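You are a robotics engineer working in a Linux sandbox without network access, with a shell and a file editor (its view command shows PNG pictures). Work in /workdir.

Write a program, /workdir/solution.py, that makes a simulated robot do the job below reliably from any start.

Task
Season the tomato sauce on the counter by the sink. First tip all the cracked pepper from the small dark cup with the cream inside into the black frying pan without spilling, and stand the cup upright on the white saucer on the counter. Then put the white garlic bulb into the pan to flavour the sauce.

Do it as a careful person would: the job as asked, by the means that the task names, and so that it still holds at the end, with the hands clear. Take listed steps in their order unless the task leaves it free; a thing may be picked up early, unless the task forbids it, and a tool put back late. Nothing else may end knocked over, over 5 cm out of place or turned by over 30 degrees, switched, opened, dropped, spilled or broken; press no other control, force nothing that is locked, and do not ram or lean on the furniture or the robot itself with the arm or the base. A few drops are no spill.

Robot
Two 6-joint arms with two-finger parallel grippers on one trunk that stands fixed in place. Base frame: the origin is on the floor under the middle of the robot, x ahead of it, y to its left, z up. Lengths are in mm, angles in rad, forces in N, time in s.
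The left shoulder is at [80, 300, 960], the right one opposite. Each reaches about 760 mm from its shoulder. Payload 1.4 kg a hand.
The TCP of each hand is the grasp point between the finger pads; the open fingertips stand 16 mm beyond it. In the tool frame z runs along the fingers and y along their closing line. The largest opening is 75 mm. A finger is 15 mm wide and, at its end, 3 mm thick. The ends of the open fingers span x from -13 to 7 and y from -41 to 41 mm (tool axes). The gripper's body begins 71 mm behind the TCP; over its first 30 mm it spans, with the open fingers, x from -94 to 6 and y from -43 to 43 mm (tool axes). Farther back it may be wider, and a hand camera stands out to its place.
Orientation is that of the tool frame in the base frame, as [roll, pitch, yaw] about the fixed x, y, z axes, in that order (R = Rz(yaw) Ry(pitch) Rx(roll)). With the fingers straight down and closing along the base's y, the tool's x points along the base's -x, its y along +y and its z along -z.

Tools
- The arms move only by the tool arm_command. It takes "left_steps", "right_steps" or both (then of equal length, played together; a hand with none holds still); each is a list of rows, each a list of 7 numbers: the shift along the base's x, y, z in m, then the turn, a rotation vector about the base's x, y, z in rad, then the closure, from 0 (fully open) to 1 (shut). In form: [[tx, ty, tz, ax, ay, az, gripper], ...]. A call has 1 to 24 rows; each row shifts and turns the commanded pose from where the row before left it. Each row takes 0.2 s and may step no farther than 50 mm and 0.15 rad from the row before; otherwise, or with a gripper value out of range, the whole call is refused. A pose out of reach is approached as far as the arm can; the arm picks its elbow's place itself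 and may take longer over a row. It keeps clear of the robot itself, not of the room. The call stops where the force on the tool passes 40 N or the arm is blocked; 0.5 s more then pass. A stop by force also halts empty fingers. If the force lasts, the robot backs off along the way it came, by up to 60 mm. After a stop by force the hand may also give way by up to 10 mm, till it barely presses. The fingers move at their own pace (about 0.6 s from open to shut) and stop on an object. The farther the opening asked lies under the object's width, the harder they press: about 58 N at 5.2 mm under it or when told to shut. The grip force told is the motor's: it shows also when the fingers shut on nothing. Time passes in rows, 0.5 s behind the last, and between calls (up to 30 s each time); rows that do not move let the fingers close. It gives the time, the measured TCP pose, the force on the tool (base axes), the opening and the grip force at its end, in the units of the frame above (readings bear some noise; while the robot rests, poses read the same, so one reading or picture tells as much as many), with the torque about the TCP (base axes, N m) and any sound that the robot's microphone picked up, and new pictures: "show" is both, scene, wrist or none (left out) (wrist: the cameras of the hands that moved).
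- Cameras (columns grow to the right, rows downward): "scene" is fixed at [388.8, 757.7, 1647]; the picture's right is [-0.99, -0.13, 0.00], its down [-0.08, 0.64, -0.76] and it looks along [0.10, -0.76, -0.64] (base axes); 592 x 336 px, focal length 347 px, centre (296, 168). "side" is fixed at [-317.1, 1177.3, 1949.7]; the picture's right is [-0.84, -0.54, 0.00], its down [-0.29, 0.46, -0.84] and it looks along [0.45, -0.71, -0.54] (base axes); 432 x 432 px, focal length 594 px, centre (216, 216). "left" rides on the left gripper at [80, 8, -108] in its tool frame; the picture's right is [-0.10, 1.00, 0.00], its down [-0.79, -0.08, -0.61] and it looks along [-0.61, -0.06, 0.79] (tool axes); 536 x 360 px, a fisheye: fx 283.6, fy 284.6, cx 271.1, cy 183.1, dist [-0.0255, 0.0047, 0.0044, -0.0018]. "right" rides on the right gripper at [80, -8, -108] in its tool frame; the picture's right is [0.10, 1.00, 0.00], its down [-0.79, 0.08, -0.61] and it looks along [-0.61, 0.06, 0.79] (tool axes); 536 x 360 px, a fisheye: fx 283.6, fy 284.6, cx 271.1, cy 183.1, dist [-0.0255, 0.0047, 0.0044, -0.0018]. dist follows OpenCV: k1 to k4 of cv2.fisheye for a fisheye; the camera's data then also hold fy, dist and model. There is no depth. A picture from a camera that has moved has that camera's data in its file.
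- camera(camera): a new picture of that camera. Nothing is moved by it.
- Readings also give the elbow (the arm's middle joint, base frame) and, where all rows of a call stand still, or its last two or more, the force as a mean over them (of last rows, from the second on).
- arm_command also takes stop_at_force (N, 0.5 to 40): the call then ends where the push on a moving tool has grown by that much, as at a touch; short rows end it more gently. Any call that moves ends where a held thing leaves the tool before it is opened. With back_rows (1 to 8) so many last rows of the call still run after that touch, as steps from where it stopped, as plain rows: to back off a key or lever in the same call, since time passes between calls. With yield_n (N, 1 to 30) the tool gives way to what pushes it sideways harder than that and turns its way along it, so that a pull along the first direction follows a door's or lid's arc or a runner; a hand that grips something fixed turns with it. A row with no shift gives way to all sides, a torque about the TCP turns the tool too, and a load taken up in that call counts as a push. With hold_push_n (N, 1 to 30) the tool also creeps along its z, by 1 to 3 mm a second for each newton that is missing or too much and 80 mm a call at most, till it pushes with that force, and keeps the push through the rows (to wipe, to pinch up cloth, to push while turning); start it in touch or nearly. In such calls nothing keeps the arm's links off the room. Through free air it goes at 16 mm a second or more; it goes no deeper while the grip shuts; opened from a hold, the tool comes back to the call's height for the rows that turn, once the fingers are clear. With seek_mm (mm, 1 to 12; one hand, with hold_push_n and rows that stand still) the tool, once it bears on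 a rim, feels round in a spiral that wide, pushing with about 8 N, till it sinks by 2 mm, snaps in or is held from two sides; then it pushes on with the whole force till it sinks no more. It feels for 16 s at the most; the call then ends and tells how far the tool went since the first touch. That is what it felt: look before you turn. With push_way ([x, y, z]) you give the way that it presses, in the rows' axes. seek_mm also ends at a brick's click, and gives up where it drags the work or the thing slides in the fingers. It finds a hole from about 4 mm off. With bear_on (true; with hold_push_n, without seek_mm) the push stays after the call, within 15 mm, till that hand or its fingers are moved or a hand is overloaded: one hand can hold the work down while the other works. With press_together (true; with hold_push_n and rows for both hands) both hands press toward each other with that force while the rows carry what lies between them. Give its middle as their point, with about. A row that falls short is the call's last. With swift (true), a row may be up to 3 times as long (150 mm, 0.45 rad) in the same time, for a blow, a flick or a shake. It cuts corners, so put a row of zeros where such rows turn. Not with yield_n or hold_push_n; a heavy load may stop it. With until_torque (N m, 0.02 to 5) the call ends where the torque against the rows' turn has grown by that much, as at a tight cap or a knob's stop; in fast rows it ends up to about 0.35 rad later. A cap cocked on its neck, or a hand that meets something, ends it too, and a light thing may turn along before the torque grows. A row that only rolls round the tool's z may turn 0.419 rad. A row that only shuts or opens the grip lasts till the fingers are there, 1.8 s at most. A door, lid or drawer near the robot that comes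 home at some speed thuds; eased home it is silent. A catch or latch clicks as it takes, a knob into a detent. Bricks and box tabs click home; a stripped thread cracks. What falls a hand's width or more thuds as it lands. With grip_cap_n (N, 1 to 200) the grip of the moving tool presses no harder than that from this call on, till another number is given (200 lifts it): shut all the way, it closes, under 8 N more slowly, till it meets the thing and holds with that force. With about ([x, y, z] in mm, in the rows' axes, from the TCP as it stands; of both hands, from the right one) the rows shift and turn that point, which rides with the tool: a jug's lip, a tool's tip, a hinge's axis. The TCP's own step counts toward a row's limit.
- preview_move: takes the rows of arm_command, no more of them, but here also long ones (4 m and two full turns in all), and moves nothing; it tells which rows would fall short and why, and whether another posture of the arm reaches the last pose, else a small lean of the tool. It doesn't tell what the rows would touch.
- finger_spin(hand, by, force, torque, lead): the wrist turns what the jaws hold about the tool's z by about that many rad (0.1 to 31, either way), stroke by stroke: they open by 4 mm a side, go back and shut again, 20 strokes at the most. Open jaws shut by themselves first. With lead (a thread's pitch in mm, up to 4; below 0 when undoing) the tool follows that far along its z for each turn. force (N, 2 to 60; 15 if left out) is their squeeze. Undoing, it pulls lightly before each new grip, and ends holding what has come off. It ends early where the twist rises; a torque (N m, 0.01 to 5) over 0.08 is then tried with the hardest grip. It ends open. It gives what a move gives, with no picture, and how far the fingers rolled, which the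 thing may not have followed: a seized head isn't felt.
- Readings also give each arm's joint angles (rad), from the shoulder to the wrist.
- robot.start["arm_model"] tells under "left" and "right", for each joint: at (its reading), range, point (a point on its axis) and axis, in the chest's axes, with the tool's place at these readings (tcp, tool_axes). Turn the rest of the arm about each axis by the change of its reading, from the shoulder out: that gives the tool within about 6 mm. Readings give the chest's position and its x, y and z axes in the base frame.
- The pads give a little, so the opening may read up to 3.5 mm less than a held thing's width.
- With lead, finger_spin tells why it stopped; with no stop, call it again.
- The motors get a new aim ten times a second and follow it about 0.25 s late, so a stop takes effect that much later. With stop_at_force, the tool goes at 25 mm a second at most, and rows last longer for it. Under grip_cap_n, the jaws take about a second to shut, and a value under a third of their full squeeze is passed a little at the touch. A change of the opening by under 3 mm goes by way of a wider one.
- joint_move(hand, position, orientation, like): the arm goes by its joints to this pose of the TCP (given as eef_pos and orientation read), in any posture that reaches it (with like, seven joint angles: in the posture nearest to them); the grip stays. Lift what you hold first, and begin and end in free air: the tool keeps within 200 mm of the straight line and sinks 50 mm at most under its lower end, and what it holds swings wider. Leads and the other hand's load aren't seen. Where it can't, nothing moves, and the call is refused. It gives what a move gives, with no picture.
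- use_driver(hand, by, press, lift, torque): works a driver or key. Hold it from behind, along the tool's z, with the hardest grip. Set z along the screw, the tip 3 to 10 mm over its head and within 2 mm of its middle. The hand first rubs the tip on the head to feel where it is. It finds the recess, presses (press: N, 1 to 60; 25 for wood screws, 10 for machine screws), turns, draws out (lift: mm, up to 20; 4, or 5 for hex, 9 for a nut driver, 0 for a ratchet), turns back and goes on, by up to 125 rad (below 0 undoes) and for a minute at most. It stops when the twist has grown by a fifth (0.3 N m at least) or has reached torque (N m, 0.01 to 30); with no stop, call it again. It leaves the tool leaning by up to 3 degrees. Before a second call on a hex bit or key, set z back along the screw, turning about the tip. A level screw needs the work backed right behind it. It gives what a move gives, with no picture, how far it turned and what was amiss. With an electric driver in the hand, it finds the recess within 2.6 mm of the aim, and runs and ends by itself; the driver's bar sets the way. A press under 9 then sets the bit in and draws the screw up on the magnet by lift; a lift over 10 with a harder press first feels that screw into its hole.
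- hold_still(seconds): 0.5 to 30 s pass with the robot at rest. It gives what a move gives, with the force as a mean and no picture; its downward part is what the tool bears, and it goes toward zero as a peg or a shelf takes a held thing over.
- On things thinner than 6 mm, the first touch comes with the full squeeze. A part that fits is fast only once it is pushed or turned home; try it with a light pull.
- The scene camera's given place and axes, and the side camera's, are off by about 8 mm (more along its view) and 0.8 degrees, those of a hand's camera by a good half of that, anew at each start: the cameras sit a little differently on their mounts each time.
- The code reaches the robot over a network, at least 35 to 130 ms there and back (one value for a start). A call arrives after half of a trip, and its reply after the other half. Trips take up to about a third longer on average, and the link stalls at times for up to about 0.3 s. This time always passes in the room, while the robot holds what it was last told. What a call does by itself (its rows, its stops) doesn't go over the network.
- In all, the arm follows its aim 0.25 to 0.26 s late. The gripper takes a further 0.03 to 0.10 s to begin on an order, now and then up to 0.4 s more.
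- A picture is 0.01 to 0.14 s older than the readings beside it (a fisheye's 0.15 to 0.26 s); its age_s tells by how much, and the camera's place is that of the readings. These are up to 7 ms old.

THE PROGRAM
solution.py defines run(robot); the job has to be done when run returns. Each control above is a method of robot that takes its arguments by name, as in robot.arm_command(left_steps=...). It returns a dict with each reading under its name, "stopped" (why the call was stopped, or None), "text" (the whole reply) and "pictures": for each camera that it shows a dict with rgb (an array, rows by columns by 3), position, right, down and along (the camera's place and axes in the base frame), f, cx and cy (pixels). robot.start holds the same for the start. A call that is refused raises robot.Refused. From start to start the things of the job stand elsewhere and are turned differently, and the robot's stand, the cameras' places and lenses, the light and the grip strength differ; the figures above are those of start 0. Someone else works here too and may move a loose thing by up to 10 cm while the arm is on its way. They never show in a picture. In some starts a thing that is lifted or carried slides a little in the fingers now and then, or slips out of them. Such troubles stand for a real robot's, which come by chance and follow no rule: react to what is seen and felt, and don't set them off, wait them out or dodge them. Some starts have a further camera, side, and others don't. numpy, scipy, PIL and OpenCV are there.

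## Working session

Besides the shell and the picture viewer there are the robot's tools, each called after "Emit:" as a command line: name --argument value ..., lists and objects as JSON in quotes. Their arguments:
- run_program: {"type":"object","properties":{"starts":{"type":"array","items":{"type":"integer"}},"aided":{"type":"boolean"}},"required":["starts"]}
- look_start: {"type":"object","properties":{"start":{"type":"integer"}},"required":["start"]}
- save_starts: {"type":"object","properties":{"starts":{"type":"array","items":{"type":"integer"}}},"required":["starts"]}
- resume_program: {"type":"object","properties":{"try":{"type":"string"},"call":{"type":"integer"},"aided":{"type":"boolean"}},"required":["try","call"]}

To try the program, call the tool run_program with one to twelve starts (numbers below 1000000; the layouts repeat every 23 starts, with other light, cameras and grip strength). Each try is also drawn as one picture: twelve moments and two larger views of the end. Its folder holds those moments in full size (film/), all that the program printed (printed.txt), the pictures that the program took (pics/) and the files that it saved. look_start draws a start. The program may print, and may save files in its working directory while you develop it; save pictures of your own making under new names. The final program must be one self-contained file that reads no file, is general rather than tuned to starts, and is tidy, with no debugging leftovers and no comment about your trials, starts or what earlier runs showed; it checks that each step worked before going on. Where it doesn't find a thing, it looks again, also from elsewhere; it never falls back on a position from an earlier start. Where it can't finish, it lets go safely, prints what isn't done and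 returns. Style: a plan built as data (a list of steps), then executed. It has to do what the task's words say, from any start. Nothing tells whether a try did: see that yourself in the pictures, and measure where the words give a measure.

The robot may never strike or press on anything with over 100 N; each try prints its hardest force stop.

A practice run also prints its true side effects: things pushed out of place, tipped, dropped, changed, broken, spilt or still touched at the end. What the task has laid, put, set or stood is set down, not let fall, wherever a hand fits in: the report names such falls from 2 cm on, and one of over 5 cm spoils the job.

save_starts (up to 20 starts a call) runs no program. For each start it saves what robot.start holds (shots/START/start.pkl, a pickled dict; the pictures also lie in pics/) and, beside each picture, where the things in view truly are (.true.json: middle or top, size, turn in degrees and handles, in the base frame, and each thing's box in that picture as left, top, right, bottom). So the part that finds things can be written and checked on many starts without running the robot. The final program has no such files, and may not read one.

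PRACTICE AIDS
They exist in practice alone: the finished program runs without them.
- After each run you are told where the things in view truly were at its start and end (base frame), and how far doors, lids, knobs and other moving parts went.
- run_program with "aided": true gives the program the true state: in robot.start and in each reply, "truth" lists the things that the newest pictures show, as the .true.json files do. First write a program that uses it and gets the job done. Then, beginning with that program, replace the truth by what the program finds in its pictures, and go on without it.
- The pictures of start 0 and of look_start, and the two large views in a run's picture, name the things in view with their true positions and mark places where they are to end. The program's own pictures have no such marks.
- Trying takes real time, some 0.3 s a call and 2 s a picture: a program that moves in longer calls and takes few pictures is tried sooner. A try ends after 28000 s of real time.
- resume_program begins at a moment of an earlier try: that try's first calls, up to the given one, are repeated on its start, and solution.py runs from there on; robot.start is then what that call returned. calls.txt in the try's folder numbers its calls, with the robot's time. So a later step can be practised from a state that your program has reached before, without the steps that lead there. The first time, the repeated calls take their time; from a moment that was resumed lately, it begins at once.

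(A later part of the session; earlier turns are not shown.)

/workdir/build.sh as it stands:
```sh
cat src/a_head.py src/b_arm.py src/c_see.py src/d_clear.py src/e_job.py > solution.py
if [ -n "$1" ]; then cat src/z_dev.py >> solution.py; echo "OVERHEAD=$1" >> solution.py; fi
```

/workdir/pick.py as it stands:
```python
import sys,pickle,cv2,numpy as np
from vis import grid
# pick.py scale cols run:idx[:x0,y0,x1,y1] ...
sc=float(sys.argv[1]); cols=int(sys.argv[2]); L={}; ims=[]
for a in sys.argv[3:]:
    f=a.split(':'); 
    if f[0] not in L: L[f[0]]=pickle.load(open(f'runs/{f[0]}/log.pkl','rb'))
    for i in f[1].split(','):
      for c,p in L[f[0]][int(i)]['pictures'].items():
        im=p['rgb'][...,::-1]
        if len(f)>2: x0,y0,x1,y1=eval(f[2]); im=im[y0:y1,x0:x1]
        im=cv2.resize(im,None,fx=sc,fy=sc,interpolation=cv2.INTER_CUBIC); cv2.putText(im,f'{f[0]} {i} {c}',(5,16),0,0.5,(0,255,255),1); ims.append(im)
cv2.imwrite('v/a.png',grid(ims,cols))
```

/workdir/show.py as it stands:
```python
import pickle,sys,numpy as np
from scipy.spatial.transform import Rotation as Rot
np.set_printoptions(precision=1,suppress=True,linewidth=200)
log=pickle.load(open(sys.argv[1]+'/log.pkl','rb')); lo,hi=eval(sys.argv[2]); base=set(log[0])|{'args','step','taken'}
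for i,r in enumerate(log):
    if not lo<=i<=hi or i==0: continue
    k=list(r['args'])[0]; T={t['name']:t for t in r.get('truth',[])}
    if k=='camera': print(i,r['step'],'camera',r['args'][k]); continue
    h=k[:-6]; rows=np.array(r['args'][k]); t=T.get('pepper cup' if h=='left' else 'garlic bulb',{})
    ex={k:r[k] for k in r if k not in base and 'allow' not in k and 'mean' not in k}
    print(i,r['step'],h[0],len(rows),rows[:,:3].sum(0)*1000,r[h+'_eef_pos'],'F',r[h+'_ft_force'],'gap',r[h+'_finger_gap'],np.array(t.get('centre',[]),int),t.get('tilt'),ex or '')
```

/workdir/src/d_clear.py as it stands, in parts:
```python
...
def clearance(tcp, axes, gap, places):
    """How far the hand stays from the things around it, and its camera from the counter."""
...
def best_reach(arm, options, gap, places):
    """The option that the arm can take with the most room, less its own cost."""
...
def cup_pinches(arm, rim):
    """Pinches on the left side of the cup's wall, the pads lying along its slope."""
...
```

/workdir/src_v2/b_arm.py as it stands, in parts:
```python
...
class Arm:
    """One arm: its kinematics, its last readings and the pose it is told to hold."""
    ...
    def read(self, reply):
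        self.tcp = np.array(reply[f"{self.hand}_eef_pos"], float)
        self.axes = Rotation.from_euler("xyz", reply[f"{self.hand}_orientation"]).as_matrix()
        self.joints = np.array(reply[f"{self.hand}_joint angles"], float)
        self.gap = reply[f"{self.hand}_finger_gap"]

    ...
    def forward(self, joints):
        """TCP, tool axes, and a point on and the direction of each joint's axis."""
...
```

```bash
cd /workdir; python - <<'E'
import re
s=open('show.py').read()
s=s.replace("print(i,r['step'],'camera',r['args'][k]); continue","print(i,r['step'],'camera',r['args'][k],{n:(None if v is None else np.round(v if n!='find_hold' else v[0],2)) for n,v in r['seen'].items()}); continue")
s=s.replace("ex or '')","(r['stopped'] or '')[:60])")
open('show.py','w').write(s)
E
python show.py runs/010_start119 1,90 | cut -c1-190
```

```text
1 locate l 4 [ -0.    0.  115.3] [304.8, 296.6, 994.3] F [-3.0, -0.6, -3.9] gap 74.9 [724 221 895] 0 
2 locate l 7 [ 33.6 -47.5  90. ] [336.7, 250.1, 1085.1] F [1.7, 0.1, -2.5] gap 74.9 [724 221 895] 0 
3 locate camera left {'cup': array([720.8, 209.1, 924.1]), 'find_sponge': array([700.8, 319.1, 905.1]), 'saucer': array([488.4, 282.4, 893.8])}
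4 locate r 4 [ -0.    0.  115.3] [308.4, -299.6, 996.4] F [-2.1, 1.4, -1.9] gap 74.9 [ 593 -260  896] 0 
5 locate r 7 [21.9 79.  90. ] [329.6, -220.7, 1086.9] F [1.9, -0.1, 0.4] gap 74.9 [ 593 -260  896] 0 
6 locate camera right {'pan': array([596.9, -55.6, 894.1])}
7 pick_cup l 15 [ 367.1    3.  -106.8] [707.6, 253.1, 989.4] F [-8.2, -1.2, -2.1] gap 40.1 [724 221 895] 0 
8 pick_cup camera left {'cup': array([726.2, 223.6, 929. ]), 'find_sponge': array([724.2, 329.6, 910. ])}
9 pick_cup l 8 [ 36.9  -0.3 -70.3] [745.0, 252.5, 916.9] F [7.4, -0.2, 0.5] gap 40.1 [724 221 895] 0 
10 pick_cup l 1 [-0.7  0.2 -3.4] [744.8, 253.2, 906.7] F [8.1, 0.1, 1.1] gap 40.1 [724 221 895] 0 
11 pick_cup l 1 [-0.5 -0.4  5.3] [743.8, 252.9, 906.9] F [2.2, 0.4, -0.6] gap 40.1 [724 221 895] 0 
12 pick_cup l 1 [ 0.3 -0.2  5.1] [744.7, 252.9, 929.0] F [-7.7, 0.1, 1.3] gap 40.1 [724 221 895] 0 
13 pick_cup l 4 [-0.6 -0.  70.8] [741.5, 253.1, 987.6] F [-8.5, 0.0, -1.4] gap 40.1 [724 221 895] 0 
14 pick_cup l 1 [-0.1 -0.  12.3] [743.2, 253.4, 1000.6] F [2.1, -0.8, -0.3] gap 40.1 [724 221 895] 0 
15 locate l 16 [-402.4   -2.2   86.9] [342.0, 249.7, 1089.8] F [2.8, 0.3, 3.3] gap 74.9 [724 221 895] 0 
16 locate camera left {'cup': array([720.8, 210.3, 925.9]), 'find_sponge': array([694.8, 318.3, 906.9]), 'saucer': array([487.9, 283. , 894.3])}
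17 locate camera right {'pan': array([597. , -55.6, 894. ])}
18 pick_cup l 15 [ 367.     4.2 -105.1] [706.6, 254.2, 989.4] F [-10.0, -0.7, -2.7] gap 40.1 [724 221 895] 0 
19 pick_cup camera left {'cup': array([725.7, 223.4, 929. ]), 'find_sponge': array([725.7, 327.4, 910. ])}
20 pick_cup l 8 [ 36.4  -1.7 -71.9] [742.7, 252.9, 918.5] F [-7.4, -0.5, -0.4] gap 40.1 [724 221 895] 0 
21 pick_cup l 1 [ 0.8 -0.3 -4.6] [743.9, 253.0, 917.2] F [-8.4, -0.1, 1.4] gap 40.1 [724 221 895] 0 
22 pick_cup l 1 [-0.2 -0.4 -3.5] [745.1, 252.2, 906.5] F [10.8, 0.7, 1.5] gap 40.1 [724 221 895] 0 
23 pick_cup l 1 [-1.2  0.3  5.6] [743.3, 252.0, 911.1] F [1.2, 0.5, -2.0] gap 40.1 [724 221 895] 0 
24 pick_cup l 5 [0. 0. 0.] [743.4, 251.1, 915.7] F [-4.6, 0.3, -0.8] gap 8.6 [728 223 897] 3 
25 pick_cup camera left {'find_hold': array([-12.2, -31.9,  -6.5])}
26 pick_cup l 8 [-30.1   2.1 112. ] [709.8, 253.8, 1009.7] F [-0.3, 0.3, -1.5] gap 8.6 [695 224 990] 3 
27 locate camera right {'pan': array([596.5, -55.5, 894.3])}
28 pour l 12 [-117.1 -217.7    4.9] [592.8, 38.2, 1008.6] F [7.1, -2.6, 1.1] gap 8.4 [569  20 987] 7 
29 pour l 15 [ 39.5 -70.4   9.4] [635.1, -32.7, 1008.3] F [2.0, -1.2, -1.1] gap 8.4 [633 -34 965] 63 
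30 pour camera right {'pan': array([597.1, -56.1, 894.1])}
31 pour l 24 [-40.8  -5.6   3. ] [596.4, -39.6, 1019.4] F [3.4, -2.1, -1.6] gap 8.4 [618 -38 983] 99 
32 pour l 14 [-20.5   2.8  36.3] [576.9, -39.3, 1050.6] F [2.1, -1.7, -2.4] gap 8.4 [ 607  -40 1022] 117 
33 pour l 24 [ 34.5  65.9 -40.3] [604.5, 28.0, 1008.3] F [-3.6, 2.1, -5.9] gap 8.4 [580  10 982] 13 
34 pour l 2 [-12.7   7.2  -8.4] [593.5, 37.5, 1007.1] F [8.3, -4.6, -0.3] gap 8.4 [569  16 985] 7 
35 stand_cup l 12 [-179.2  209.3   12.7] [412.7, 244.6, 1031.7] F [2.9, -0.4, 0.5] gap 8.4 [ 407  212 1014] 3 
36 stand_cup camera left {'find_hold': array([-13.9, -33.5,  -4.2]), 'saucer': array([486.4, 290.6, 898.8])}
37 stand_cup l 7 [ 35.5  76.9 -69.1] [446.5, 323.4, 966.4] F [1.4, -0.3, 0.4] gap 8.4 [442 289 950] 4 
38 stand_cup camera left {'find_hold': array([-10.4, -30.8,  -7.6]), 'saucer': array([484.8, 292. , 898.2])}
39 stand_cup l 3 [ 23.4   0.9 -32.6] [469.9, 324.9, 934.6] F [3.4, 1.4, 1.5] gap 8.4 [465 293 918] 4 
40 stand_cup l 1 [ 2.7 -0.7 -5. ] [472.5, 325.2, 929.7] F [1.0, 1.2, 0.6] gap 8.4 [468 293 913] 4 
41 stand_cup l 1 [ 1.4 -0.8 -5. ] [474.5, 323.8, 926.7] F [-0.8, 0.3, 2.3] gap 8.4 [470 292 910] 4 
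42 stand_cup l 1 [ 0.4 -0.1 -5. ] [478.7, 324.2, 926.5] F [3.1, 2.1, 2.9] gap 8.4 [474 292 910] 3 
43 stand_cup l 1 [-1.7 -0.3 -5. ] [480.3, 324.4, 925.6] F [-0.5, -0.3, 1.8] gap 8.4 [476 292 910] 2 
44 stand_cup l 5 [0. 0. 0.] [479.7, 324.4, 924.7] F [0.4, 0.6, 2.8] gap 33.6 [476 292 909] 0 
45 stand_cup l 4 [-8.3  2.2 71.4] [467.8, 323.7, 982.5] F [0.3, -0.8, -3.1] gap 33.6 [476 292 909] 0 
46 check_cup l 9 [ -0.9 -28.2  33.2] [467.2, 297.8, 1024.2] F [-5.1, 0.1, -3.1] gap 74.6 [476 292 909] 0 
47 check_cup camera left {'cup': array([481.1, 293.4, 936.5]), 'find_sponge': array([689.1, 321.4, 917.5]), 'pepper_share': np.float64(0.0), 'saucer': array([486.3, 289.5, 893.2])}
48 clear l 7 [-128.9  -45.6   67.1] [343.7, 248.7, 1089.8] F [1.8, 1.4, 1.3] gap 74.6 [476 292 909] 0 
49 locate camera right {'pan': array([603., -53., 888.]), 'garlic': array([ 587.4, -260.6,  892.6]), 'find_wall': array([ 587.4, -364.6,  871.6])}
50 pick_garlic r 10 [ 232.4  -42.5 -122.4] [560.9, -263.0, 969.1] F [-6.5, -0.5, -2.0] gap 74.9 [ 593 -260  896] 0 
51 pick_garlic camera right {'garlic': array([ 587.7, -260.8,  902. ]), 'find_wall': array([ 587.7, -364.8,  881. ])}
52 pick_garlic r 17 [ 24.    4.6 -62. ] [588.4, -257.9, 902.8] F [12.8, 1.0, 1.6] gap 74.9 [ 591 -261  896] 0 
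53 pick_garlic r 1 [-1.7  0.   2.4] [585.1, -258.4, 901.1] F [-8.4, -2.2, -4.2] gap 74.9 [ 588 -262  896] 0 
54 pick_garlic r 1 [1.1 0.4 3.8] [586.3, -258.0, 912.7] F [-5.8, -1.2, -1.7] gap 74.9 [ 588 -262  896] 0 
55 pick_garlic r 1 [ 0.1  0.1 -6.1] [585.0, -258.2, 901.5] F [3.0, -0.8, 0.0] gap 74.9 [ 588 -262  896] 0 
56 pick_garlic r 5 [0. 0. 0.] [585.5, -258.3, 907.0] F [-8.1, -1.2, -2.8] gap 56.4 [ 580 -264  902] 1 
57 pick_garlic r 8 [-30.3  -2.5 103.9] [555.5, -261.0, 1002.0] F [11.9, 1.9, 4.3] gap 56.4 [ 553 -266  994] 5 
58 add_garlic r 18 [-16.5 177.8 -19.6] [551.1, -75.6, 998.6] F [-8.1, -3.2, -3.8] gap 56.4 [535 -91 959] 2 
59 add_garlic camera right {'pan': None}
60 add_garlic r 1 [11.5  6.3 -0.2] [544.8, -79.2, 933.9] F [3.3, 1.4, -2.3] gap 56.4 [540 -89 926] 4 stopped in row 1 (right hand): the force on the tool passed 
61 locate r 3 [-0.7 -0.3 70.6] [545.4, -78.3, 941.7] F [7.9, 3.8, 2.3] gap 56.4 [541 -88 937] 3 stopped in row 3 (right hand): the force on the tool passed 
62 locate r 4 [-0.6 -0.3 62.9] [547.9, -77.7, 934.2] F [1.9, 0.1, -2.4] gap 56.4 [540 -89 923] 4 stopped in row 3 (right hand): the force on the tool passed 
63 locate r 3 [-0.7 -0.3 70.3] [544.9, -78.9, 933.9] F [-7.1, -3.2, -5.2] gap 56.4 [536 -90 924] 4 stopped in row 3 (right hand): the force on the tool passed 
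64 locate r 4 [-0.7 -0.3 70.6] [545.9, -79.6, 1016.3] F [-8.6, -2.3, -3.4] gap 56.4 [537 -89 997] 5 
65 locate r 8 [-104.2  -70.8   95.5] [441.6, -148.3, 1102.7] F [7.0, 4.0, 5.9] gap 56.4 [ 456 -148 1142] 18 
66 locate camera right {'pan': array([600.8, -56.4, 850.9])}
67 locate r 6 [-110.  -70.  -10.] [333.2, -218.5, 1099.3] F [3.1, 1.4, 3.8] gap 56.4 [ 335 -223 1091] 9 
68 add_garlic r 14 [ 207.   134.9 -100. ] [538.0, -87.2, 996.6] F [-9.3, -4.3, -5.5] gap 56.4 [536 -97 983] 3 
69 add_garlic camera right {'pan': array([616.5, -43.9, 905.5])}
70 add_garlic r 5 [ 38.1  22.6 -45.7] [574.0, -65.6, 953.2] F [-2.1, -0.7, -0.5] gap 56.4 [570 -77 942] 6 
71 add_garlic r 1 [ 0.7  1.6 -5. ] [577.1, -63.7, 950.1] F [7.8, 2.9, 3.2] gap 56.4 [573 -74 938] 6 
72 add_garlic r 1 [-0.8  0.7 -5. ] [575.7, -62.5, 931.4] F [8.0, 3.1, 1.9] gap 56.4 [574 -72 923] 5 
73 add_garlic r 1 [-0.1  0.1 -5. ] [576.6, -62.1, 931.2] F [11.2, 5.4, 3.3] gap 56.4 [576 -71 921] 6 
74 add_garlic r 1 [-0.6 -0.1 -5. ] [575.7, -62.4, 925.5] F [14.2, 6.1, 3.0] gap 56.4 [576 -71 915] 5 
75 add_garlic r 1 [-0.1  0.  -5. ] [576.0, -61.7, 923.1] F [10.0, 4.4, 2.7] gap 56.4 [576 -71 913] 6 
76 add_garlic r 1 [-0.3 -0.3 -5. ] [577.0, -61.4, 919.7] F [10.9, 5.4, 4.2] gap 56.4 [578 -70 910] 6 
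77 add_garlic r 1 [-0.8 -0.5 -5. ] [576.6, -61.5, 918.8] F [9.2, 4.1, 3.0] gap 56.4 [578 -70 910] 7 
78 add_garlic r 1 [-0.6 -0.4 -5. ] [577.5, -60.8, 916.4] F [8.0, 3.4, 3.2] gap 56.4 [579 -69 907] 7 
79 add_garlic r 1 [-1.  -0.8 -5. ] [578.1, -60.9, 915.0] F [8.5, 2.3, 3.4] gap 56.4 [580 -69 906] 7 
80 add_garlic r 1 [-1.3 -0.7 -5. ] [578.7, -60.4, 913.7] F [8.2, 3.1, 5.3] gap 56.6 [581 -69 905] 8 
81 add_garlic r 5 [0. 0. 0.] [576.4, -61.5, 912.1] F [0.5, 0.2, 1.5] gap 74.6 [578 -71 909] 4 
82 add_garlic r 6 [-3.3 -3.1 82.5] [568.4, -67.5, 980.9] F [-6.0, -3.4, -3.0] gap 74.6 [578 -71 909] 4 
83 check_garlic r 1 [-0.2 -0.1 19. ] [568.3, -67.6, 999.6] F [6.7, 3.7, 3.8] gap 74.6 [578 -71 909] 4 
84 check_garlic r 9 [-126.7  -84.   104.2] [446.1, -148.7, 1115.7] F [2.6, 2.9, 4.5] gap 74.6 [578 -71 909] 3 
85 check_garlic camera right {'pan': array([604.1, -56.7, 878. ]), 'garlic': array([559.9, -82.6, 897. ]), 'find_wall': None}
86 check_garlic r 6 [-110.  -70.  -10.] [335.0, -220.6, 1098.5] F [1.7, 0.7, 0.7] gap 74.6 [578 -71 909] 3 
```

```bash
cd /workdir && cat > joints.py <<'E'
import pickle,sys,numpy as np
from scipy.spatial.transform import Rotation as R
np.set_printoptions(precision=2,suppress=True,linewidth=200)
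L=pickle.load(open(f'runs/{sys.argv[1]}/log.pkl','rb')); lo,hi=eval(sys.argv[2]); t=0
for i,l in enumerate(L):
    if 'time_s' not in l or not i: continue
    dt,t=l['time_s']-t,l['time_s']
    if lo<=i<=hi:
        k=list(l['args'])[0]; h=k[:-6]; rows=np.array(l['args'][k])
        A=R.from_euler('xyz',l[h+'_orientation']).as_matrix(); print(i,'dt %.1f extra %.1f'%(dt,dt-.5-.2*len(rows)),l[h+'_eef_pos'],'lean',np.arccos(-A[2,2]).round(2),np.array(l[h+'_joint angles']),'turn',rows[:,3:6].sum(0))
E
python joints.py 010_start119 7,14; python joints.py 010_start119 50,70; python - <<'E'
import pickle
L=pickle.load(open('/workdir/runs/010_start119/log.pkl','rb'))
for i in (58,60,61,65): print(i,[x for x in L[i]['text'].split('\n') if not x.startswith(('left','chest','right_j','right_e','right_o'))])
E
python pick.py 1 2 010_start119:59,69,66,85
```

```text
7 dt 4.1 extra 0.6 [707.6, 253.1, 989.4] lean 0.99 [-0.02  1.01  0.    0.56  0.64  1.15 -0.2 ] turn [-0.25 -0.48 -0.21]
9 dt 3.3 extra 1.2 [745.0, 252.5, 916.9] lean 1.02 [-0.02  1.28  0.    0.35  0.55  1.15 -0.18] turn [-0.   -0.03  0.01]
10 dt 0.8 extra 0.1 [744.8, 253.2, 906.7] lean 1.02 [-0.02  1.26  0.    0.41  0.51  1.15 -0.18] turn [ 0.  0. -0.]
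11 dt 0.8 extra 0.1 [743.8, 252.9, 906.9] lean 1.01 [-0.02  1.25  0.    0.43  0.5   1.15 -0.18] turn [-0. -0.  0.]
12 dt 1.0 extra 0.3 [744.7, 252.9, 929.0] lean 1.03 [-0.02  1.26  0.    0.35  0.56  1.15 -0.18] turn [-0. -0.  0.]
13 dt 1.5 extra 0.2 [741.5, 253.1, 987.6] lean 1.1 [-0.02  1.14  0.    0.39  0.56  1.17 -0.15] turn [-0.02 -0.09  0.03]
14 dt 0.8 extra 0.1 [743.2, 253.4, 1000.6] lean 1.12 [-0.02  1.16  0.    0.33  0.58  1.17 -0.14] turn [-0.   -0.02  0.01]
50 dt 4.3 extra 1.8 [560.9, -263.0, 969.1] lean 0.45 [0.09 0.7  0.   0.95 1.05 1.64 0.15] turn [-0.    0.1  -0.23]
52 dt 5.0 extra 1.1 [588.4, -257.9, 902.8] lean 0.39 [0.11 1.01 0.   0.62 1.32 1.92 1.37] turn [ 0.15 -0.02 -1.19]
53 dt 0.9 extra 0.2 [585.1, -258.4, 901.1] lean 0.39 [0.11 1.   0.   0.64 1.32 1.92 1.37] turn [-0.  0. -0.]
54 dt 0.8 extra 0.1 [586.3, -258.0, 912.7] lean 0.4 [0.11 0.99 0.   0.61 1.34 1.92 1.37] turn [ 0. -0.  0.]
55 dt 0.7 extra 0.0 [585.0, -258.2, 901.5] lean 0.39 [0.11 1.   0.   0.64 1.32 1.92 1.37] turn [-0.  0. -0.]
56 dt 1.8 extra 0.3 [585.5, -258.3, 907.0] lean 0.39 [0.11 0.99 0.   0.64 1.32 1.92 1.37] turn [0. 0. 0.]
57 dt 2.2 extra 0.1 [555.5, -261.0, 1002.0] lean 0.44 [0.11 0.76 0.   0.69 1.41 1.92 1.35] turn [ 0.01 -0.11  0.03]
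58 dt 4.3 extra 0.2 [551.1, -75.6, 998.6] lean 0.52 [ 0.43  0.94  0.    0.4   1.28  1.57 -0.  ] turn [-0.25  0.05  1.66]
60 dt 1.4 extra 0.7 [544.8, -79.2, 933.9] lean 0.38 [ 0.43  1.01  0.    0.5   1.25  1.57 -0.  ] turn [ 0.02 -0.04  0.  ]
61 dt 1.2 extra 0.1 [545.4, -78.3, 941.7] lean 0.39 [ 0.43  1.01  0.    0.47  1.26  1.57 -0.  ] turn [ 0.05 -0.11 -0.  ]
62 dt 1.1 extra -0.2 [547.9, -77.7, 934.2] lean 0.38 [ 0.43  1.04  0.    0.44  1.27  1.57 -0.  ] turn [ 0.05 -0.11 -0.  ]
63 dt 1.4 extra 0.3 [544.9, -78.9, 933.9] lean 0.37 [ 0.43  1.03  0.    0.46  1.28  1.57 -0.  ] turn [ 0.05 -0.12 -0.  ]
64 dt 1.4 extra 0.1 [545.9, -79.6, 1016.3] lean 0.54 [ 0.43  0.9   0.    0.41  1.29  1.57 -0.  ] turn [ 0.05 -0.12 -0.  ]
65 dt 2.2 extra 0.1 [441.6, -148.3, 1102.7] lean 0.6 [0.4  0.25 0.   1.1  1.19 1.65 0.11] turn [ 0.03 -0.09 -0.18]
67 dt 2.1 extra 0.4 [333.2, -218.5, 1099.3] lean 0.58 [ 0.32 -0.22  0.    1.59  1.19  1.66  0.14] turn [-0.01  0.05 -0.1 ]
68 dt 3.4 extra 0.1 [538.0, -87.2, 996.6] lean 0.48 [ 0.42  0.85  0.    0.58  1.24  1.57 -0.  ] turn [-0.03  0.1   0.27]
70 dt 2.0 extra 0.5 [574.0, -65.6, 953.2] lean 0.53 [ 0.43  1.    0.    0.49  1.12  1.57 -0.  ] turn [ 0.03 -0.06  0.  ]
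58 ['time_s: 100.5', 'right_ft_force: [-8.1, -3.2, -3.8]', 'right_mean force: [-8.22, -4.04, -4.03]', 'right_torque: [0.23, -0.44, 0.06]', 'right_finger_gap: 56.4', 'right_grip_force: 60.1', "right joints allow a turn about the tool's z of: [2.094, -2.094]"]
60 ['time_s: 101.9', 'right_ft_force: [3.3, 1.4, -2.3]', 'right_torque: [-0.07, 0.09, 0.01]', 'right_finger_gap: 56.4', 'right_grip_force: 60.0', "right joints allow a turn about the tool's z of: [2.094, -2.094]", 'stops so far: 1, the hardest at 40 N', 'stopped in row 1 (right hand): the force on the tool passed its limit at 40 N (the readings are from after the stop); the commanded pose is now the measured one']
61 ['time_s: 103.1', 'right_ft_force: [7.9, 3.8, 2.3]', 'right_torque: [0.02, -0.03, 0.0]', 'right_finger_gap: 56.4', 'right_grip_force: 59.7', "right joints allow a turn about the tool's z of: [2.094, -2.094]", 'stops so far: 2, the hardest at 40 N', 'stopped in row 3 (right hand): the force on the tool passed its limit at 40 N (the readings are from after the stop); the commanded pose is now the measured one']
65 ['time_s: 109.2', 'right_ft_force: [7.0, 4.0, 5.9]', 'right_mean force: [6.24, 3.29, 5.68]', 'right_torque: [-0.07, 0.09, 0.07]', 'right_finger_gap: 56.4', 'right_grip_force: 60.0', "right joints allow a turn about the tool's z of: [1.92, -2.269]", 'stops so far: 4, the hardest at 40 N']
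```

View /workdir/v/a.png

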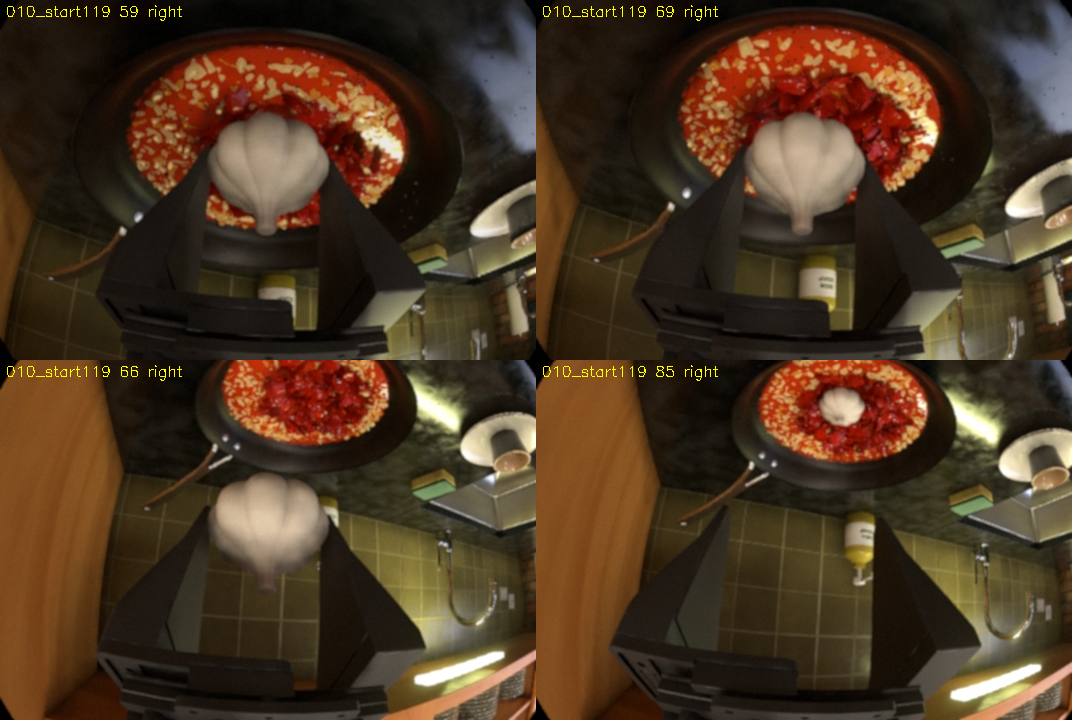

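```bash
cd /workdir && cat > t12.py <<'E'
import pickle,glob,sys,numpy as np
from scipy.spatial.transform import Rotation as R
np.set_printoptions(precision=1,suppress=True,linewidth=200)
rows=[]
for r in sorted(glob.glob('runs/009*')+glob.glob('runs/01*')):
    L=pickle.load(open(r+'/log.pkl','rb'))
    for h,name,lo,hi in(('left','pepper cup',3,15),('right','garlic bulb',48,60)):
        Q=[];prev=np.array(L[0][h+'_joint angles'])
        for i,l in enumerate(L[1:],1):
            if h+'_steps' not in l['args']: continue
            q=np.array(l[h+'_joint angles']); t=[t for t in l['truth'] if t['name']==name]
            if lo<l[h+'_finger_gap']<hi and t:
                A=R.from_euler('xyz',l[h+'_orientation']).as_matrix(); Q.append((i,A,A.T@(np.array(t[0]['centre'])-l[h+'_eef_pos']),q,prev,len(l['args'][h+'_steps']),l['step']))
            prev=q
        if not Q: continue
        m=np.median([q[2] for q in Q],0)
        for i,A,rel,q,p,n,st in Q: rows.append((r[5:]+':%d'%i,h,A@(rel-m),q,p,n,st))
for h in('left','right'):
  for lo,hi in((0,.45),(.45,.55),(.55,.65),(.65,.8),(.8,1),(1,1.3),(1.3,3)):
    d=np.array([np.linalg.norm(r[2]) for r in rows if r[1]==h and lo<=r[3][3]<hi])
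    if len(d): print(h,lo,hi,len(d),np.percentile(d,[50,90,100]))
for r in rows:
    if np.linalg.norm(r[2])>17: print(r[0],r[1][0],r[6],r[2],'elbow %.2f->%.2f wrist %.2f'%(r[4][3],r[3][3],r[3][4]),r[5])
E
python t12.py; cat aims.py
```

```text
left 0 0.45 19 [ 5.5 17.6 22.5]
left 0.45 0.55 8 [10.5 16.8 24.8]
left 0.55 0.65 3 [10.8 11.9 12.2]
left 0.65 0.8 10 [ 9.3 11.5 13.6]
left 0.8 1 41 [ 4.9  9.3 10.8]
left 1 1.3 44 [ 5.3 12.2 25.1]
left 1.3 3 271 [ 1.8 17.  36.6]
right 0 0.45 7 [ 4.6 21.2 34.1]
right 0.45 0.55 10 [2.6 5.6 7.3]
right 0.55 0.65 15 [ 1.5  4.  10.7]
right 0.65 0.8 28 [ 1.2  7.3 11.6]
right 0.8 1 57 [1.2 6.9 7.6]
right 1 1.3 94 [ 0.8  2.2 52.7]
right 1.3 3 106 [0.7 3.4 8.7]
009_start11:15 l pick_cup [-9.6  7.  16.9] elbow 1.08->1.07 wrist 0.45 5
009_start11:23 l pour [  0.3   3.5 -18.7] elbow 1.80->2.07 wrist -1.09 24
009_start11:24 l pour [  3.7   0.8 -21.9] elbow 2.07->2.10 wrist -1.30 14
009_start12:60 l pick_cup [-13.4   5.9 -20.1] elbow 0.55->0.47 wrist 0.86 1
009_start12:63 l pour [ -1.   12.7 -23.2] elbow 0.75->1.35 wrist -0.32 15
009_start12:65 l pour [  5.2  10.  -30. ] elbow 1.35->1.68 wrist -0.91 24
009_start12:66 l pour [ 10.6   5.1 -34.6] elbow 1.68->1.71 wrist -1.11 14
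009_start15:22 l pour [  3.2  -0.7 -19.1] elbow 2.17->2.20 wrist -1.32 14
009_start16:20 l pour [ -3.    8.8 -19.1] elbow 0.85->1.46 wrist -0.32 15
009_start16:22 l pour [  1.6   6.6 -28.2] elbow 1.46->1.81 wrist -0.94 24
009_start16:23 l pour [  6.    2.4 -32.1] elbow 1.81->1.85 wrist -1.19 15
009_start17:23 l pour [ -1.9   9.9 -22.1] elbow 0.53->1.06 wrist -0.21 15
009_start17:25 l pour [  3.1   8.1 -29.7] elbow 1.06->1.42 wrist -0.75 24
009_start17:26 l pour [  7.2   4.8 -32.9] elbow 1.42->1.48 wrist -0.95 15
009_start21:21 l pour [ -0.3   4.  -17.5] elbow 1.29->1.56 wrist -0.78 24
009_start21:22 l pour [  2.    3.4 -20.1] elbow 1.56->1.62 wrist -0.96 15
009_start22:20 l pour [  0.8  -1.2 -17.3] elbow 1.72->1.76 wrist -1.08 14
010_start115:14 l pick_cup [-0.   0.1 22.5] elbow 0.62->0.39 wrist 1.19 2
010_start115:20 l pour [-13.9  -5.    9.4] elbow 1.80->1.84 wrist -1.16 14
010_start116:17 l pour [-5.1 -7.8 15.2] elbow 0.96->1.53 wrist -0.38 15
010_start116:19 l pour [-13.   -7.   21.8] elbow 1.53->1.82 wrist -0.97 24
010_start116:20 l pour [-17.   -6.2  23.4] elbow 1.82->1.85 wrist -1.17 14
010_start118:11 l pick_cup [-15.7   1.5  19.5] elbow 1.28->1.29 wrist 0.42 5
010_start118:22 l pick_cup [-15.5   3.   18.1] elbow 1.38->1.39 wrist 0.39 5
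010_start118:33 l pick_cup [-15.    4.3  19.9] elbow 1.47->1.47 wrist 0.36 5
010_start119:58 r add_garlic [-15.5  -6.6 -29.6] elbow 0.69->0.40 wrist 1.28 18
010_start119:65 r locate [15.7  8.7 49.5] elbow 0.41->1.10 wrist 1.19 8
010_start120:20 l pour [  2.3  -2.3 -17.3] elbow 1.83->1.87 wrist -1.22 14
010_start124:14 l pick_cup [-13.2   0.5 -16.5] elbow 0.76->0.40 wrist 1.08 8
010_start124:17 l pour [ -2.1   3.4 -16.6] elbow 0.80->1.49 wrist -0.33 15
010_start124:19 l pour [  3.2   1.5 -23.1] elbow 1.49->1.83 wrist -0.96 24
010_start124:20 l pour [  6.7  -1.7 -25.3] elbow 1.83->1.87 wrist -1.19 15
010_start16:16 l pour [ -4.1   7.  -18.8] elbow 0.77->1.48 wrist -0.32 15
010_start16:18 l pour [  1.7   4.8 -28. ] elbow 1.48->1.82 wrist -0.95 24
010_start16:19 l pour [  6.6   1.9 -31.7] elbow 1.82->1.87 wrist -1.20 15
import pickle,numpy as np,glob,sys,types
exec(open('src/a_head.py').read()+open('src/b_arm.py').read())
np.set_printoptions(precision=2,suppress=True,linewidth=200)
for r in sorted(glob.glob('runs/'+sys.argv[1])):
    log=pickle.load(open(r+'/log.pkl','rb')); rob=types.SimpleNamespace(start=log[0]); A={h:Arm(rob,h) for h in('left','right')}; n=0
    for i,l in enumerate(log[1:],1):
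        k=list(l['args'])[0]
        if k=='camera': continue
        a=A[k[:-6]]; a.read(l)
        for row in l['args'][k]: a.aim=a.aim+1000*np.array(row[:3]); a.aim_axes=turn(row[3:6])@a.aim_axes
        e=a.tcp-a.aim; t=np.linalg.norm(turn_between(a.axes,a.aim_axes)); short='out of reach' in l['text']
        if (np.linalg.norm(e)>float(sys.argv[2]) or t>0.13 or short or (len(sys.argv)>3 and l['step']==sys.argv[3])) and n<3: n+=1; print(r[7:8]+'_'+r[14:],i,l['step'],a.aim.astype(int),e.astype(int),'%.2f'%t,a.nearest(a.aim,a.aim_axes,a.joints)[0][[1,3,4]],a.joints[[1,3,4]],'SHORT'*short)
        if l['stopped'] or short: a.aim,a.aim_axes=a.tcp,a.axes
```

```bash
cd /workdir && sh build.sh && cat > t13.py <<'E'
import pickle,types,numpy as np,solution as S
st=pickle.load(open('shots/0/start.pkl','rb')); a=S.Arm(types.SimpleNamespace(start=st),'left')
for e in (0.1,0.2,0.25,0.3,0.38,0.5,0.6,0.7,0.8):
    q=a.zero.copy(); q[3]=e; p=a.forward(q)[2]; print(e,round(np.linalg.norm(p[4]-p[1]),1),end=' | ')
print()
for bend in (0.38,0.5,0.6,0.7):
    a.low[3]=bend; print(bend,end=': ')
    for d in range(600,701,10):
        rim=np.array([80+d,300,927.])
        try:
            o=S.best_reach(a,S.cup_pinches(a,rim),40,{}); print(d,'l%.2f c%.0f'%(np.arccos(-o.axes[2,2]),S.clearance(o.tcp,o.axes,40,{})),end=', ')
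        except S.Setback: print(d,'X',end=', ')
    print()
E
python t13.py; python show.py runs/010_start13 6,24 | cut -c1-170;  python joints.py 010_start13 6,24 | cut -c1-120
```

```text
0.1 515.0 | 0.2 516.2 | 0.25 516.3 | 0.3 516.1 | 0.38 515.0 | 0.5 511.9 | 0.6 508.0 | 0.7 502.7 | 0.8 496.2 | 
0.38: 600 l0.78 c41, 610 l0.78 c41, 620 l0.78 c41, 630 l0.82 c35, 640 l0.86 c29, 650 l0.90 c24, 660 l0.90 c24, 670 l0.94 c18, 680 l0.98 c12, 690 l1.06 c0, 700 l1.10 c-5, 
0.5: 600 l0.78 c41, 610 l0.78 c41, 620 l0.78 c41, 630 l0.82 c35, 640 l0.86 c29, 650 l0.90 c24, 660 l0.90 c24, 670 l0.94 c18, 680 l1.02 c6, 690 l1.06 c0, 700 l1.10 c-5, 
0.6: 600 l0.78 c41, 610 l0.78 c41, 620 l0.82 c35, 630 l0.86 c29, 640 l0.90 c24, 650 l0.90 c24, 660 l0.94 c18, 670 l0.98 c12, 680 l1.02 c6, 690 l1.06 c0, 700 l1.14 c-11, 
0.7: 600 l0.78 c41, 610 l0.78 c41, 620 l0.82 c35, 630 l0.86 c29, 640 l0.90 c24, 650 l0.90 c24, 660 l0.94 c18, 670 l1.02 c6, 680 l1.06 c0, 690 l1.10 c-5, 700 X, 
6 pick_cup camera left {'cup': array([697.8, 226.1, 905.7]), 'find_sponge': array([685.8, 326.1, 886.7])}
7 pick_cup l 9 [ 40.1  -0.  -90.4] [710.3, 256.4, 895.7] F [-10.2, -0.1, -0.3] gap 40.0 [699 225 895] 0 
8 pick_cup l 1 [ 0.6  1.1 -5.1] [713.3, 256.7, 893.8] F [-5.6, -0.7, 2.5] gap 40.0 [699 225 895] 0 
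9 pick_cup l 1 [-1.9  0.8 -3.5] [720.9, 256.1, 907.0] F [-1.2, 0.4, 1.1] gap 40.0 [698 225 896] 2 
10 pick_cup l 1 [11.  -3.4 -0. ] [717.6, 255.9, 877.5] F [-0.7, 0.2, 0.1] gap 40.0 [700 227 895] 0 
11 pick_cup l 7 [ -1.1  -0.  122. ] [721.7, 256.6, 1003.1] F [-1.4, -1.2, -1.4] gap 40.0 [700 227 895] 0 
12 locate l 16 [-379.6   -6.1   87.1] [343.4, 250.5, 1090.1] F [2.5, 0.4, 1.9] gap 75.0 [700 227 895] 0 
13 locate camera left {'cup': array([689.7, 217.8, 916.6]), 'find_sponge': array([647.7, 321.8, 897.6]), 'saucer': array([470.9, 331.8, 888. ])}
14 locate camera right {'pan': array([544.4, -63. , 882. ])}
15 pick_cup l 14 [ 329.3    9.  -110. ] [668.7, 257.9, 987.9] F [2.9, -0.1, 2.6] gap 40.0 [700 227 895] 0 
16 pick_cup camera left {'cup': array([699.8, 228.1, 911.3]), 'find_sponge': array([683.8, 326.1, 892.3])}
17 pick_cup l 9 [ 43.5   0.6 -84.8] [712.8, 258.8, 901.0] F [-6.4, -0.6, -0.1] gap 40.0 [700 227 895] 0 
18 pick_cup l 1 [ 0.2  0.7 -4.9] [712.4, 258.7, 894.9] F [-7.5, -0.2, -0.8] gap 40.0 [700 227 895] 0 
19 pick_cup l 5 [0. 0. 0.] [715.1, 258.6, 897.8] F [1.9, 0.2, 1.2] gap 10.9 [697 230 896] 1 
20 pick_cup camera left {'find_hold': array([-17. , -32.5,  -8.6])}
21 pick_cup l 9 [-30.4   1.9 128. ] [678.8, 261.6, 1003.5] F [4.3, -0.3, -1.9] gap 10.7 [ 665  233 1001] 1 
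22 pick_cup l 1 [-0.1 -0.   8. ] [678.8, 262.1, 1003.8] F [-0.6, -0.2, -3.5] gap 10.7 [ 665  233 1002] 1 
23 locate camera right {'pan': array([544.4, -62.7, 881.7])}
24 pour l 13 [-136.4 -231.3   -2.7] [546.1, 32.7, 1011.6] F [6.7, -1.4, 0.1] gap 10.7 [ 517   12 1005] 5 
7 dt 3.8 extra 1.5 [710.3, 256.4, 895.7] lean 0.81 [ 0.01  1.24  0.    0.38  0.75  1.32 -0.13] turn [-0.   -0.02  0.  ]
8 dt 0.8 extra 0.1 [713.3, 256.7, 893.8] lean 0.82 [ 0.01  1.24  0.    0.39  0.72  1.32 -0.13] turn [ 0.  0. -0.]
9 dt 0.8 extra 0.1 [720.9, 256.1, 907.0] lean 0.87 [ 0.01  1.18  0.    0.49  0.63  1.31 -0.13] turn [ 0.  0. -0.]
10 dt 0.8 extra 0.1 [717.6, 255.9, 877.5] lean 0.81 [ 0.01  1.31  0.    0.31  0.74  1.32 -0.12] turn [-0.   -0.03  0.01]
11 dt 2.0 extra 0.1 [721.7, 256.6, 1003.1] lean 1.0 [ 0.01  1.11  0.    0.32  0.73  1.34 -0.09] turn [-0.02 -0.16  0.03]
12 dt 3.8 extra 0.1 [343.4, 250.5, 1090.1] lean 0.45 [ 0.17 -0.1   0.    1.5   1.3   1.55 -0.03] turn [0.18 0.51 0.04]
15 dt 4.9 extra 1.6 [668.7, 257.9, 987.9] lean 0.79 [ 0.01  0.98  0.    0.49  0.91  1.32 -0.13] turn [-0.17 -0.3  -0.06]
17 dt 3.9 extra 1.6 [712.8, 258.8, 901.0] lean 0.82 [ 0.01  1.23  0.    0.38  0.74  1.32 -0.13] turn [-0.   -0.03  0.01]
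18 dt 0.8 extra 0.1 [712.4, 258.7, 894.9] lean 0.82 [ 0.01  1.2   0.    0.46  0.69  1.32 -0.13] turn [ 0.  0. -0.]
19 dt 2.0 extra 0.5 [715.1, 258.6, 897.8] lean 0.83 [ 0.01  1.23  0.    0.41  0.71  1.32 -0.13] turn [0. 0. 0.]
21 dt 2.6 extra 0.3 [678.8, 261.6, 1003.5] lean 0.84 [ 0.01  1.06  0.    0.29  0.97  1.32 -0.12] turn [-0.01 -0.07  0.01
22 dt 0.8 extra 0.1 [678.8, 262.1, 1003.8] lean 0.84 [ 0.    1.05  0.    0.31  0.96  1.32 -0.12] turn [-0.   -0.02  0.  
24 dt 3.6 extra 0.5 [546.1, 32.7, 1011.6] lean 0.8 [ 0.44  0.61  0.    1.05  0.72  1.3  -0.26] turn [ 0.1   0.02 -0.55]
```

```bash
cd /workdir && python show.py runs/010_start118 3,37 | cut -c1-190; python show.py runs/010_start116 50,93 | cut -c1-170 | grep -v "r 1 "
```

```text
3 locate camera left {'cup': array([603.7, 173.1, 919.5]), 'find_sponge': array([691.7, 267.1, 900.5]), 'saucer': array([461.3, 224.1, 885.8])}
4 locate r 4 [ -0.    0.  115.3] [306.3, -302.7, 996.5] F [-1.8, 0.1, -1.8] gap 75.0 [ 525 -264  896] 0 
5 locate r 7 [23.7 82.1 90. ] [328.6, -220.6, 1086.8] F [0.5, -0.4, -2.7] gap 75.0 [ 525 -264  896] 0 
6 locate camera right {'pan': array([527.3, -49.8, 885.6])}
7 pick_cup l 10 [ 235.5  -40.5 -110. ] [571.6, 212.1, 978.9] F [-4.1, 0.6, -0.9] gap 40.0 [610 175 895] 0 
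8 pick_cup camera left {'cup': array([612.1, 178.3, 915.5]), 'find_sponge': array([702.1, 282.3, 896.5])}
9 pick_cup l 9 [ 43.3   2.4 -80.5] [618.0, 212.7, 907.0] F [-0.4, 0.5, 1.7] gap 40.0 [610 175 895] 0 
10 pick_cup l 1 [ 0.7 -0.7 -6.4] [618.6, 212.1, 900.4] F [-6.4, 0.3, 1.6] gap 40.0 [610 175 895] 0 
11 pick_cup l 5 [0. 0. 0.] [619.5, 211.6, 900.9] F [0.6, 0.5, 2.4] gap 7.8 [614 177 896] 1 
12 pick_cup camera left {'find_hold': array([-10.8, -35.4,  -4.6])}
13 pick_cup l 9 [-29.6   4.7 132.7] [585.6, 216.2, 1005.5] F [0.2, -0.1, -2.5] gap 0.0 [590 213 905] 17 
14 pick_cup l 5 [0. 0. 0.] [587.1, 215.9, 1012.0] F [1.1, -0.3, -1.4] gap 25.0 [593 208 895] 0 
15 locate l 10 [-249.8   34.1   64.1] [341.3, 251.3, 1092.3] F [1.7, 0.3, 1.6] gap 75.0 [593 208 895] 0 
16 locate camera left {'cup': array([587.9, 204.3, 916.9]), 'find_sponge': array([693.9, 274.3, 897.9]), 'saucer': array([461.4, 223.9, 885.3])}
17 locate camera right {'pan': array([527.2, -50.4, 885.2])}
18 pick_cup l 10 [ 223.4   -6.7 -110. ] [556.7, 243.1, 982.1] F [-5.7, 0.1, -1.7] gap 40.0 [593 208 895] 0 
19 pick_cup camera left {'cup': array([594.4, 210. , 915.4]), 'find_sponge': array([702.4, 282. , 896.4])}
20 pick_cup l 9 [ 40.9  -0.6 -80.6] [604.8, 242.9, 905.6] F [-0.9, -0.2, 2.3] gap 40.0 [593 208 895] 0 
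21 pick_cup l 1 [-0.4 -0.2 -5.2] [605.3, 242.9, 901.4] F [-0.6, -0.6, 1.9] gap 40.0 [593 208 895] 0 
22 pick_cup l 5 [0. 0. 0.] [606.9, 241.0, 902.2] F [-1.9, 0.1, 1.8] gap 8.3 [598 207 896] 2 
23 pick_cup camera left {'find_hold': array([ -8.8, -34.8,  -4.9])}
24 pick_cup l 9 [-29.8   3.2 132.5] [572.9, 244.0, 1012.0] F [0.5, -0.3, 0.1] gap 0.0 [581 218 895] 0 stopped in row 9 (left hand): the held thing left the tool; 
25 pick_cup l 5 [0. 0. 0.] [572.8, 244.3, 1011.9] F [-2.4, -0.2, -1.1] gap 25.0 [581 218 895] 0 
26 locate l 10 [-232.9    6.    78. ] [344.0, 246.6, 1086.0] F [2.0, 0.9, 1.9] gap 75.0 [581 218 895] 0 
27 locate camera left {'cup': array([578.6, 215.3, 916.5]), 'find_sponge': array([694.6, 267.3, 897.5]), 'saucer': array([461.4, 224. , 885.7])}
28 locate camera right {'pan': array([527.3, -50.4, 884.8])}
29 pick_cup l 10 [ 213.5    3.9 -110. ] [548.6, 255.2, 978.0] F [-5.3, -1.0, -2.0] gap 40.0 [581 218 895] 0 
30 pick_cup camera left {'cup': array([583. , 220. , 915.6]), 'find_sponge': array([703. , 280. , 896.6])}
31 pick_cup l 9 [ 38.9  -0.9 -80.4] [593.3, 254.3, 904.1] F [-2.8, -0.2, 1.8] gap 40.0 [581 218 895] 0 
32 pick_cup l 1 [-0.7 -1.2 -3.9] [592.3, 254.2, 899.3] F [-0.5, 0.3, 1.2] gap 40.0 [581 218 895] 0 
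33 pick_cup l 5 [0. 0. 0.] [593.9, 252.4, 900.6] F [-0.5, 0.8, 3.0] gap 7.8 [586 220 896] 1 
34 pick_cup camera left {'find_hold': array([ -8.5, -32.6,  -7.9])}
35 pick_cup l 9 [-29.9   2.7 129.2] [558.1, 256.1, 1004.5] F [-0.8, -0.6, -3.4] gap 5.2 [559 219 981] 6 
36 pick_cup l 1 [-0.  -0.  13.4] [559.4, 255.9, 1023.5] F [5.1, -1.2, 0.3] gap 4.9 [561 219 999] 9 
37 locate camera right {'pan': array([531.5, -47.3, 880.4])}
55 add_garlic r 5 [0. 0. 0.] [559.0, -29.2, 902.7] F [2.8, 0.5, 0.8] gap 74.6 [562 -31 910] 10 
56 add_garlic r 4 [-8.9 -4.8 65. ] [538.3, -40.2, 946.1] F [-6.7, -4.6, -4.6] gap 74.6 [559 -34 909] 9 
57 check_garlic r 4 [-0.5 -0.3 53.5] [538.4, -40.0, 990.8] F [11.7, 5.6, 4.0] gap 74.6 [559 -35 909] 9 
58 check_garlic r 3 [-0.1 -0.1  9.1] [538.4, -40.5, 999.0] F [8.2, 3.4, 2.4] gap 74.6 [558 -35 909] 9 
59 check_garlic r 12 [-219.5 -185.6   59.7] [321.1, -221.7, 1068.8] F [1.8, 1.8, 2.4] gap 74.6 [558 -36 909] 10 
60 check_garlic camera right {'pan': array([594.6, -27.5, 877.9]), 'garlic': array([494.1, 169.7, 873.5]), 'find_wall': None}
62 locate r 3 [ 8.9  1.7 -0. ] [315.7, -223.7, 1065.5] F [-2.9, 0.1, -2.7] gap 74.6 [558 -36 909] 10 
63 locate camera right {'pan': array([594.4, -27.4, 876.7]), 'garlic': array([430.3,  53.1, 882.9]), 'find_wall': None}
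64 pick_garlic r 12 [  82.2  255.9 -124. ] [397.3, 28.2, 945.8] F [-4.3, -4.0, -2.2] gap 74.6 [557 -37 909] 11 
65 pick_garlic camera right {'garlic': array([553.5, -33.7, 901.8]), 'find_wall': None}
66 pick_garlic r 9 [119.2 -81.5  10.7] [519.6, -49.6, 958.5] F [-7.5, -3.4, -2.5] gap 74.6 [556 -38 909] 11 
67 pick_garlic camera right {'garlic': array([557.2, -36.4, 905. ]), 'find_wall': None}
68 pick_garlic r 10 [ 24.2   8.3 -71.6] [544.7, -40.1, 895.2] F [1.6, 0.6, 3.4] gap 74.6 [555 -39 909] 11 
69 pick_garlic r 3 [7.2 1.8 6.6] [548.5, -38.9, 895.2] F [-9.1, -4.5, -1.8] gap 74.6 [555 -39 908] 11 
71 pick_garlic r 8 [ -0.7  -0.4 102.9] [535.6, -43.7, 983.6] F [11.4, 6.0, 4.1] gap 74.6 [555 -39 908] 11 
72 pick_garlic r 3 [-0.2 -0.1 16.3] [535.6, -44.3, 999.6] F [3.7, 2.4, 0.3] gap 74.6 [555 -39 908] 11 
73 locate r 12 [-217.6 -180.6   59.1] [319.8, -222.7, 1069.8] F [1.4, 0.5, 2.3] gap 74.6 [554 -39 908] 11 
74 locate camera right {'pan': array([595.6, -27. , 875.9]), 'garlic': array([576.7, -45. , 890.2]), 'find_wall': None}
75 pick_garlic r 13 [ 224.3  164.  -124. ] [544.4, -62.4, 949.6] F [-6.8, -3.7, -2.4] gap 74.6 [554 -39 908] 11 
76 pick_garlic camera right {'garlic': array([556.4, -35.4, 905.4]), 'find_wall': None}
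77 pick_garlic r 10 [ -2.   17.2 -54.5] [542.0, -44.2, 903.9] F [2.7, 0.8, 6.8] gap 74.6 [554 -39 908] 10 
78 pick_garlic r 2 [7.4 3.9 5.5] [544.7, -42.8, 904.1] F [-9.0, -4.1, 1.5] gap 74.6 [554 -39 908] 10 
79 pick_garlic r 2 [6.4 3.3 6.3] [554.2, -38.6, 904.3] F [-12.5, -5.8, -3.2] gap 74.6 [554 -39 908] 10 
80 pick_garlic r 5 [0. 0. 0.] [556.3, -36.6, 904.8] F [-1.3, -0.3, 0.5] gap 53.9 [557 -42 907] 10 
82 pick_garlic r 8 [-26.5 -14.1  86.8] [516.1, -55.5, 975.5] F [0.7, -0.1, -3.1] gap 53.9 [516 -60 977] 8 
83 pick_garlic r 4 [-0.2 -0.1 27.3] [517.6, -56.9, 1004.8] F [12.2, 5.7, 4.4] gap 53.9 [ 517  -59 1006] 10 
84 add_garlic r 10 [  3.7  -8.1 -47.3] [519.5, -64.6, 971.1] F [0.4, 0.3, 1.4] gap 53.9 [519 -67 973] 16 
85 add_garlic camera right {'pan': array([592.8, -13.1, 886.4])}
86 add_garlic r 6 [ 19.4  25.3 -64.6] [537.7, -41.3, 905.5] F [-4.4, -2.8, -0.7] gap 53.9 [537 -46 908] 16 
87 add_garlic r 2 [ 7.5  3.9 -5. ] [548.9, -34.8, 905.2] F [-9.8, -5.9, -2.1] gap 53.9 [549 -39 907] 16 
88 add_garlic r 2 [ 1.9  0.6 -5. ] [550.9, -34.0, 903.8] F [-7.4, -3.7, 1.1] gap 53.9 [551 -38 906] 17 
89 add_garlic r 5 [0. 0. 0.] [551.0, -34.4, 902.8] F [3.4, 1.7, 1.5] gap 75.0 [539 -46 906] 21 
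90 add_garlic r 5 [-19.9 -10.1  52.4] [530.9, -45.1, 938.1] F [0.2, 0.3, -1.9] gap 75.0 [537 -46 906] 21 
91 check_garlic r 4 [-0.6 -0.3 61.5] [531.0, -45.2, 999.1] F [-4.9, -3.4, -4.1] gap 75.0 [537 -46 906] 21 
92 check_garlic r 12 [-211.7 -180.5   60.7] [321.4, -223.9, 1070.1] F [1.6, 1.6, 2.2] gap 75.0 [537 -46 906] 21 
93 check_garlic camera right {'pan': array([595.4, -27.2, 877.5]), 'garlic': array([542.6, -57.7, 894.3]), 'find_wall': None}
```

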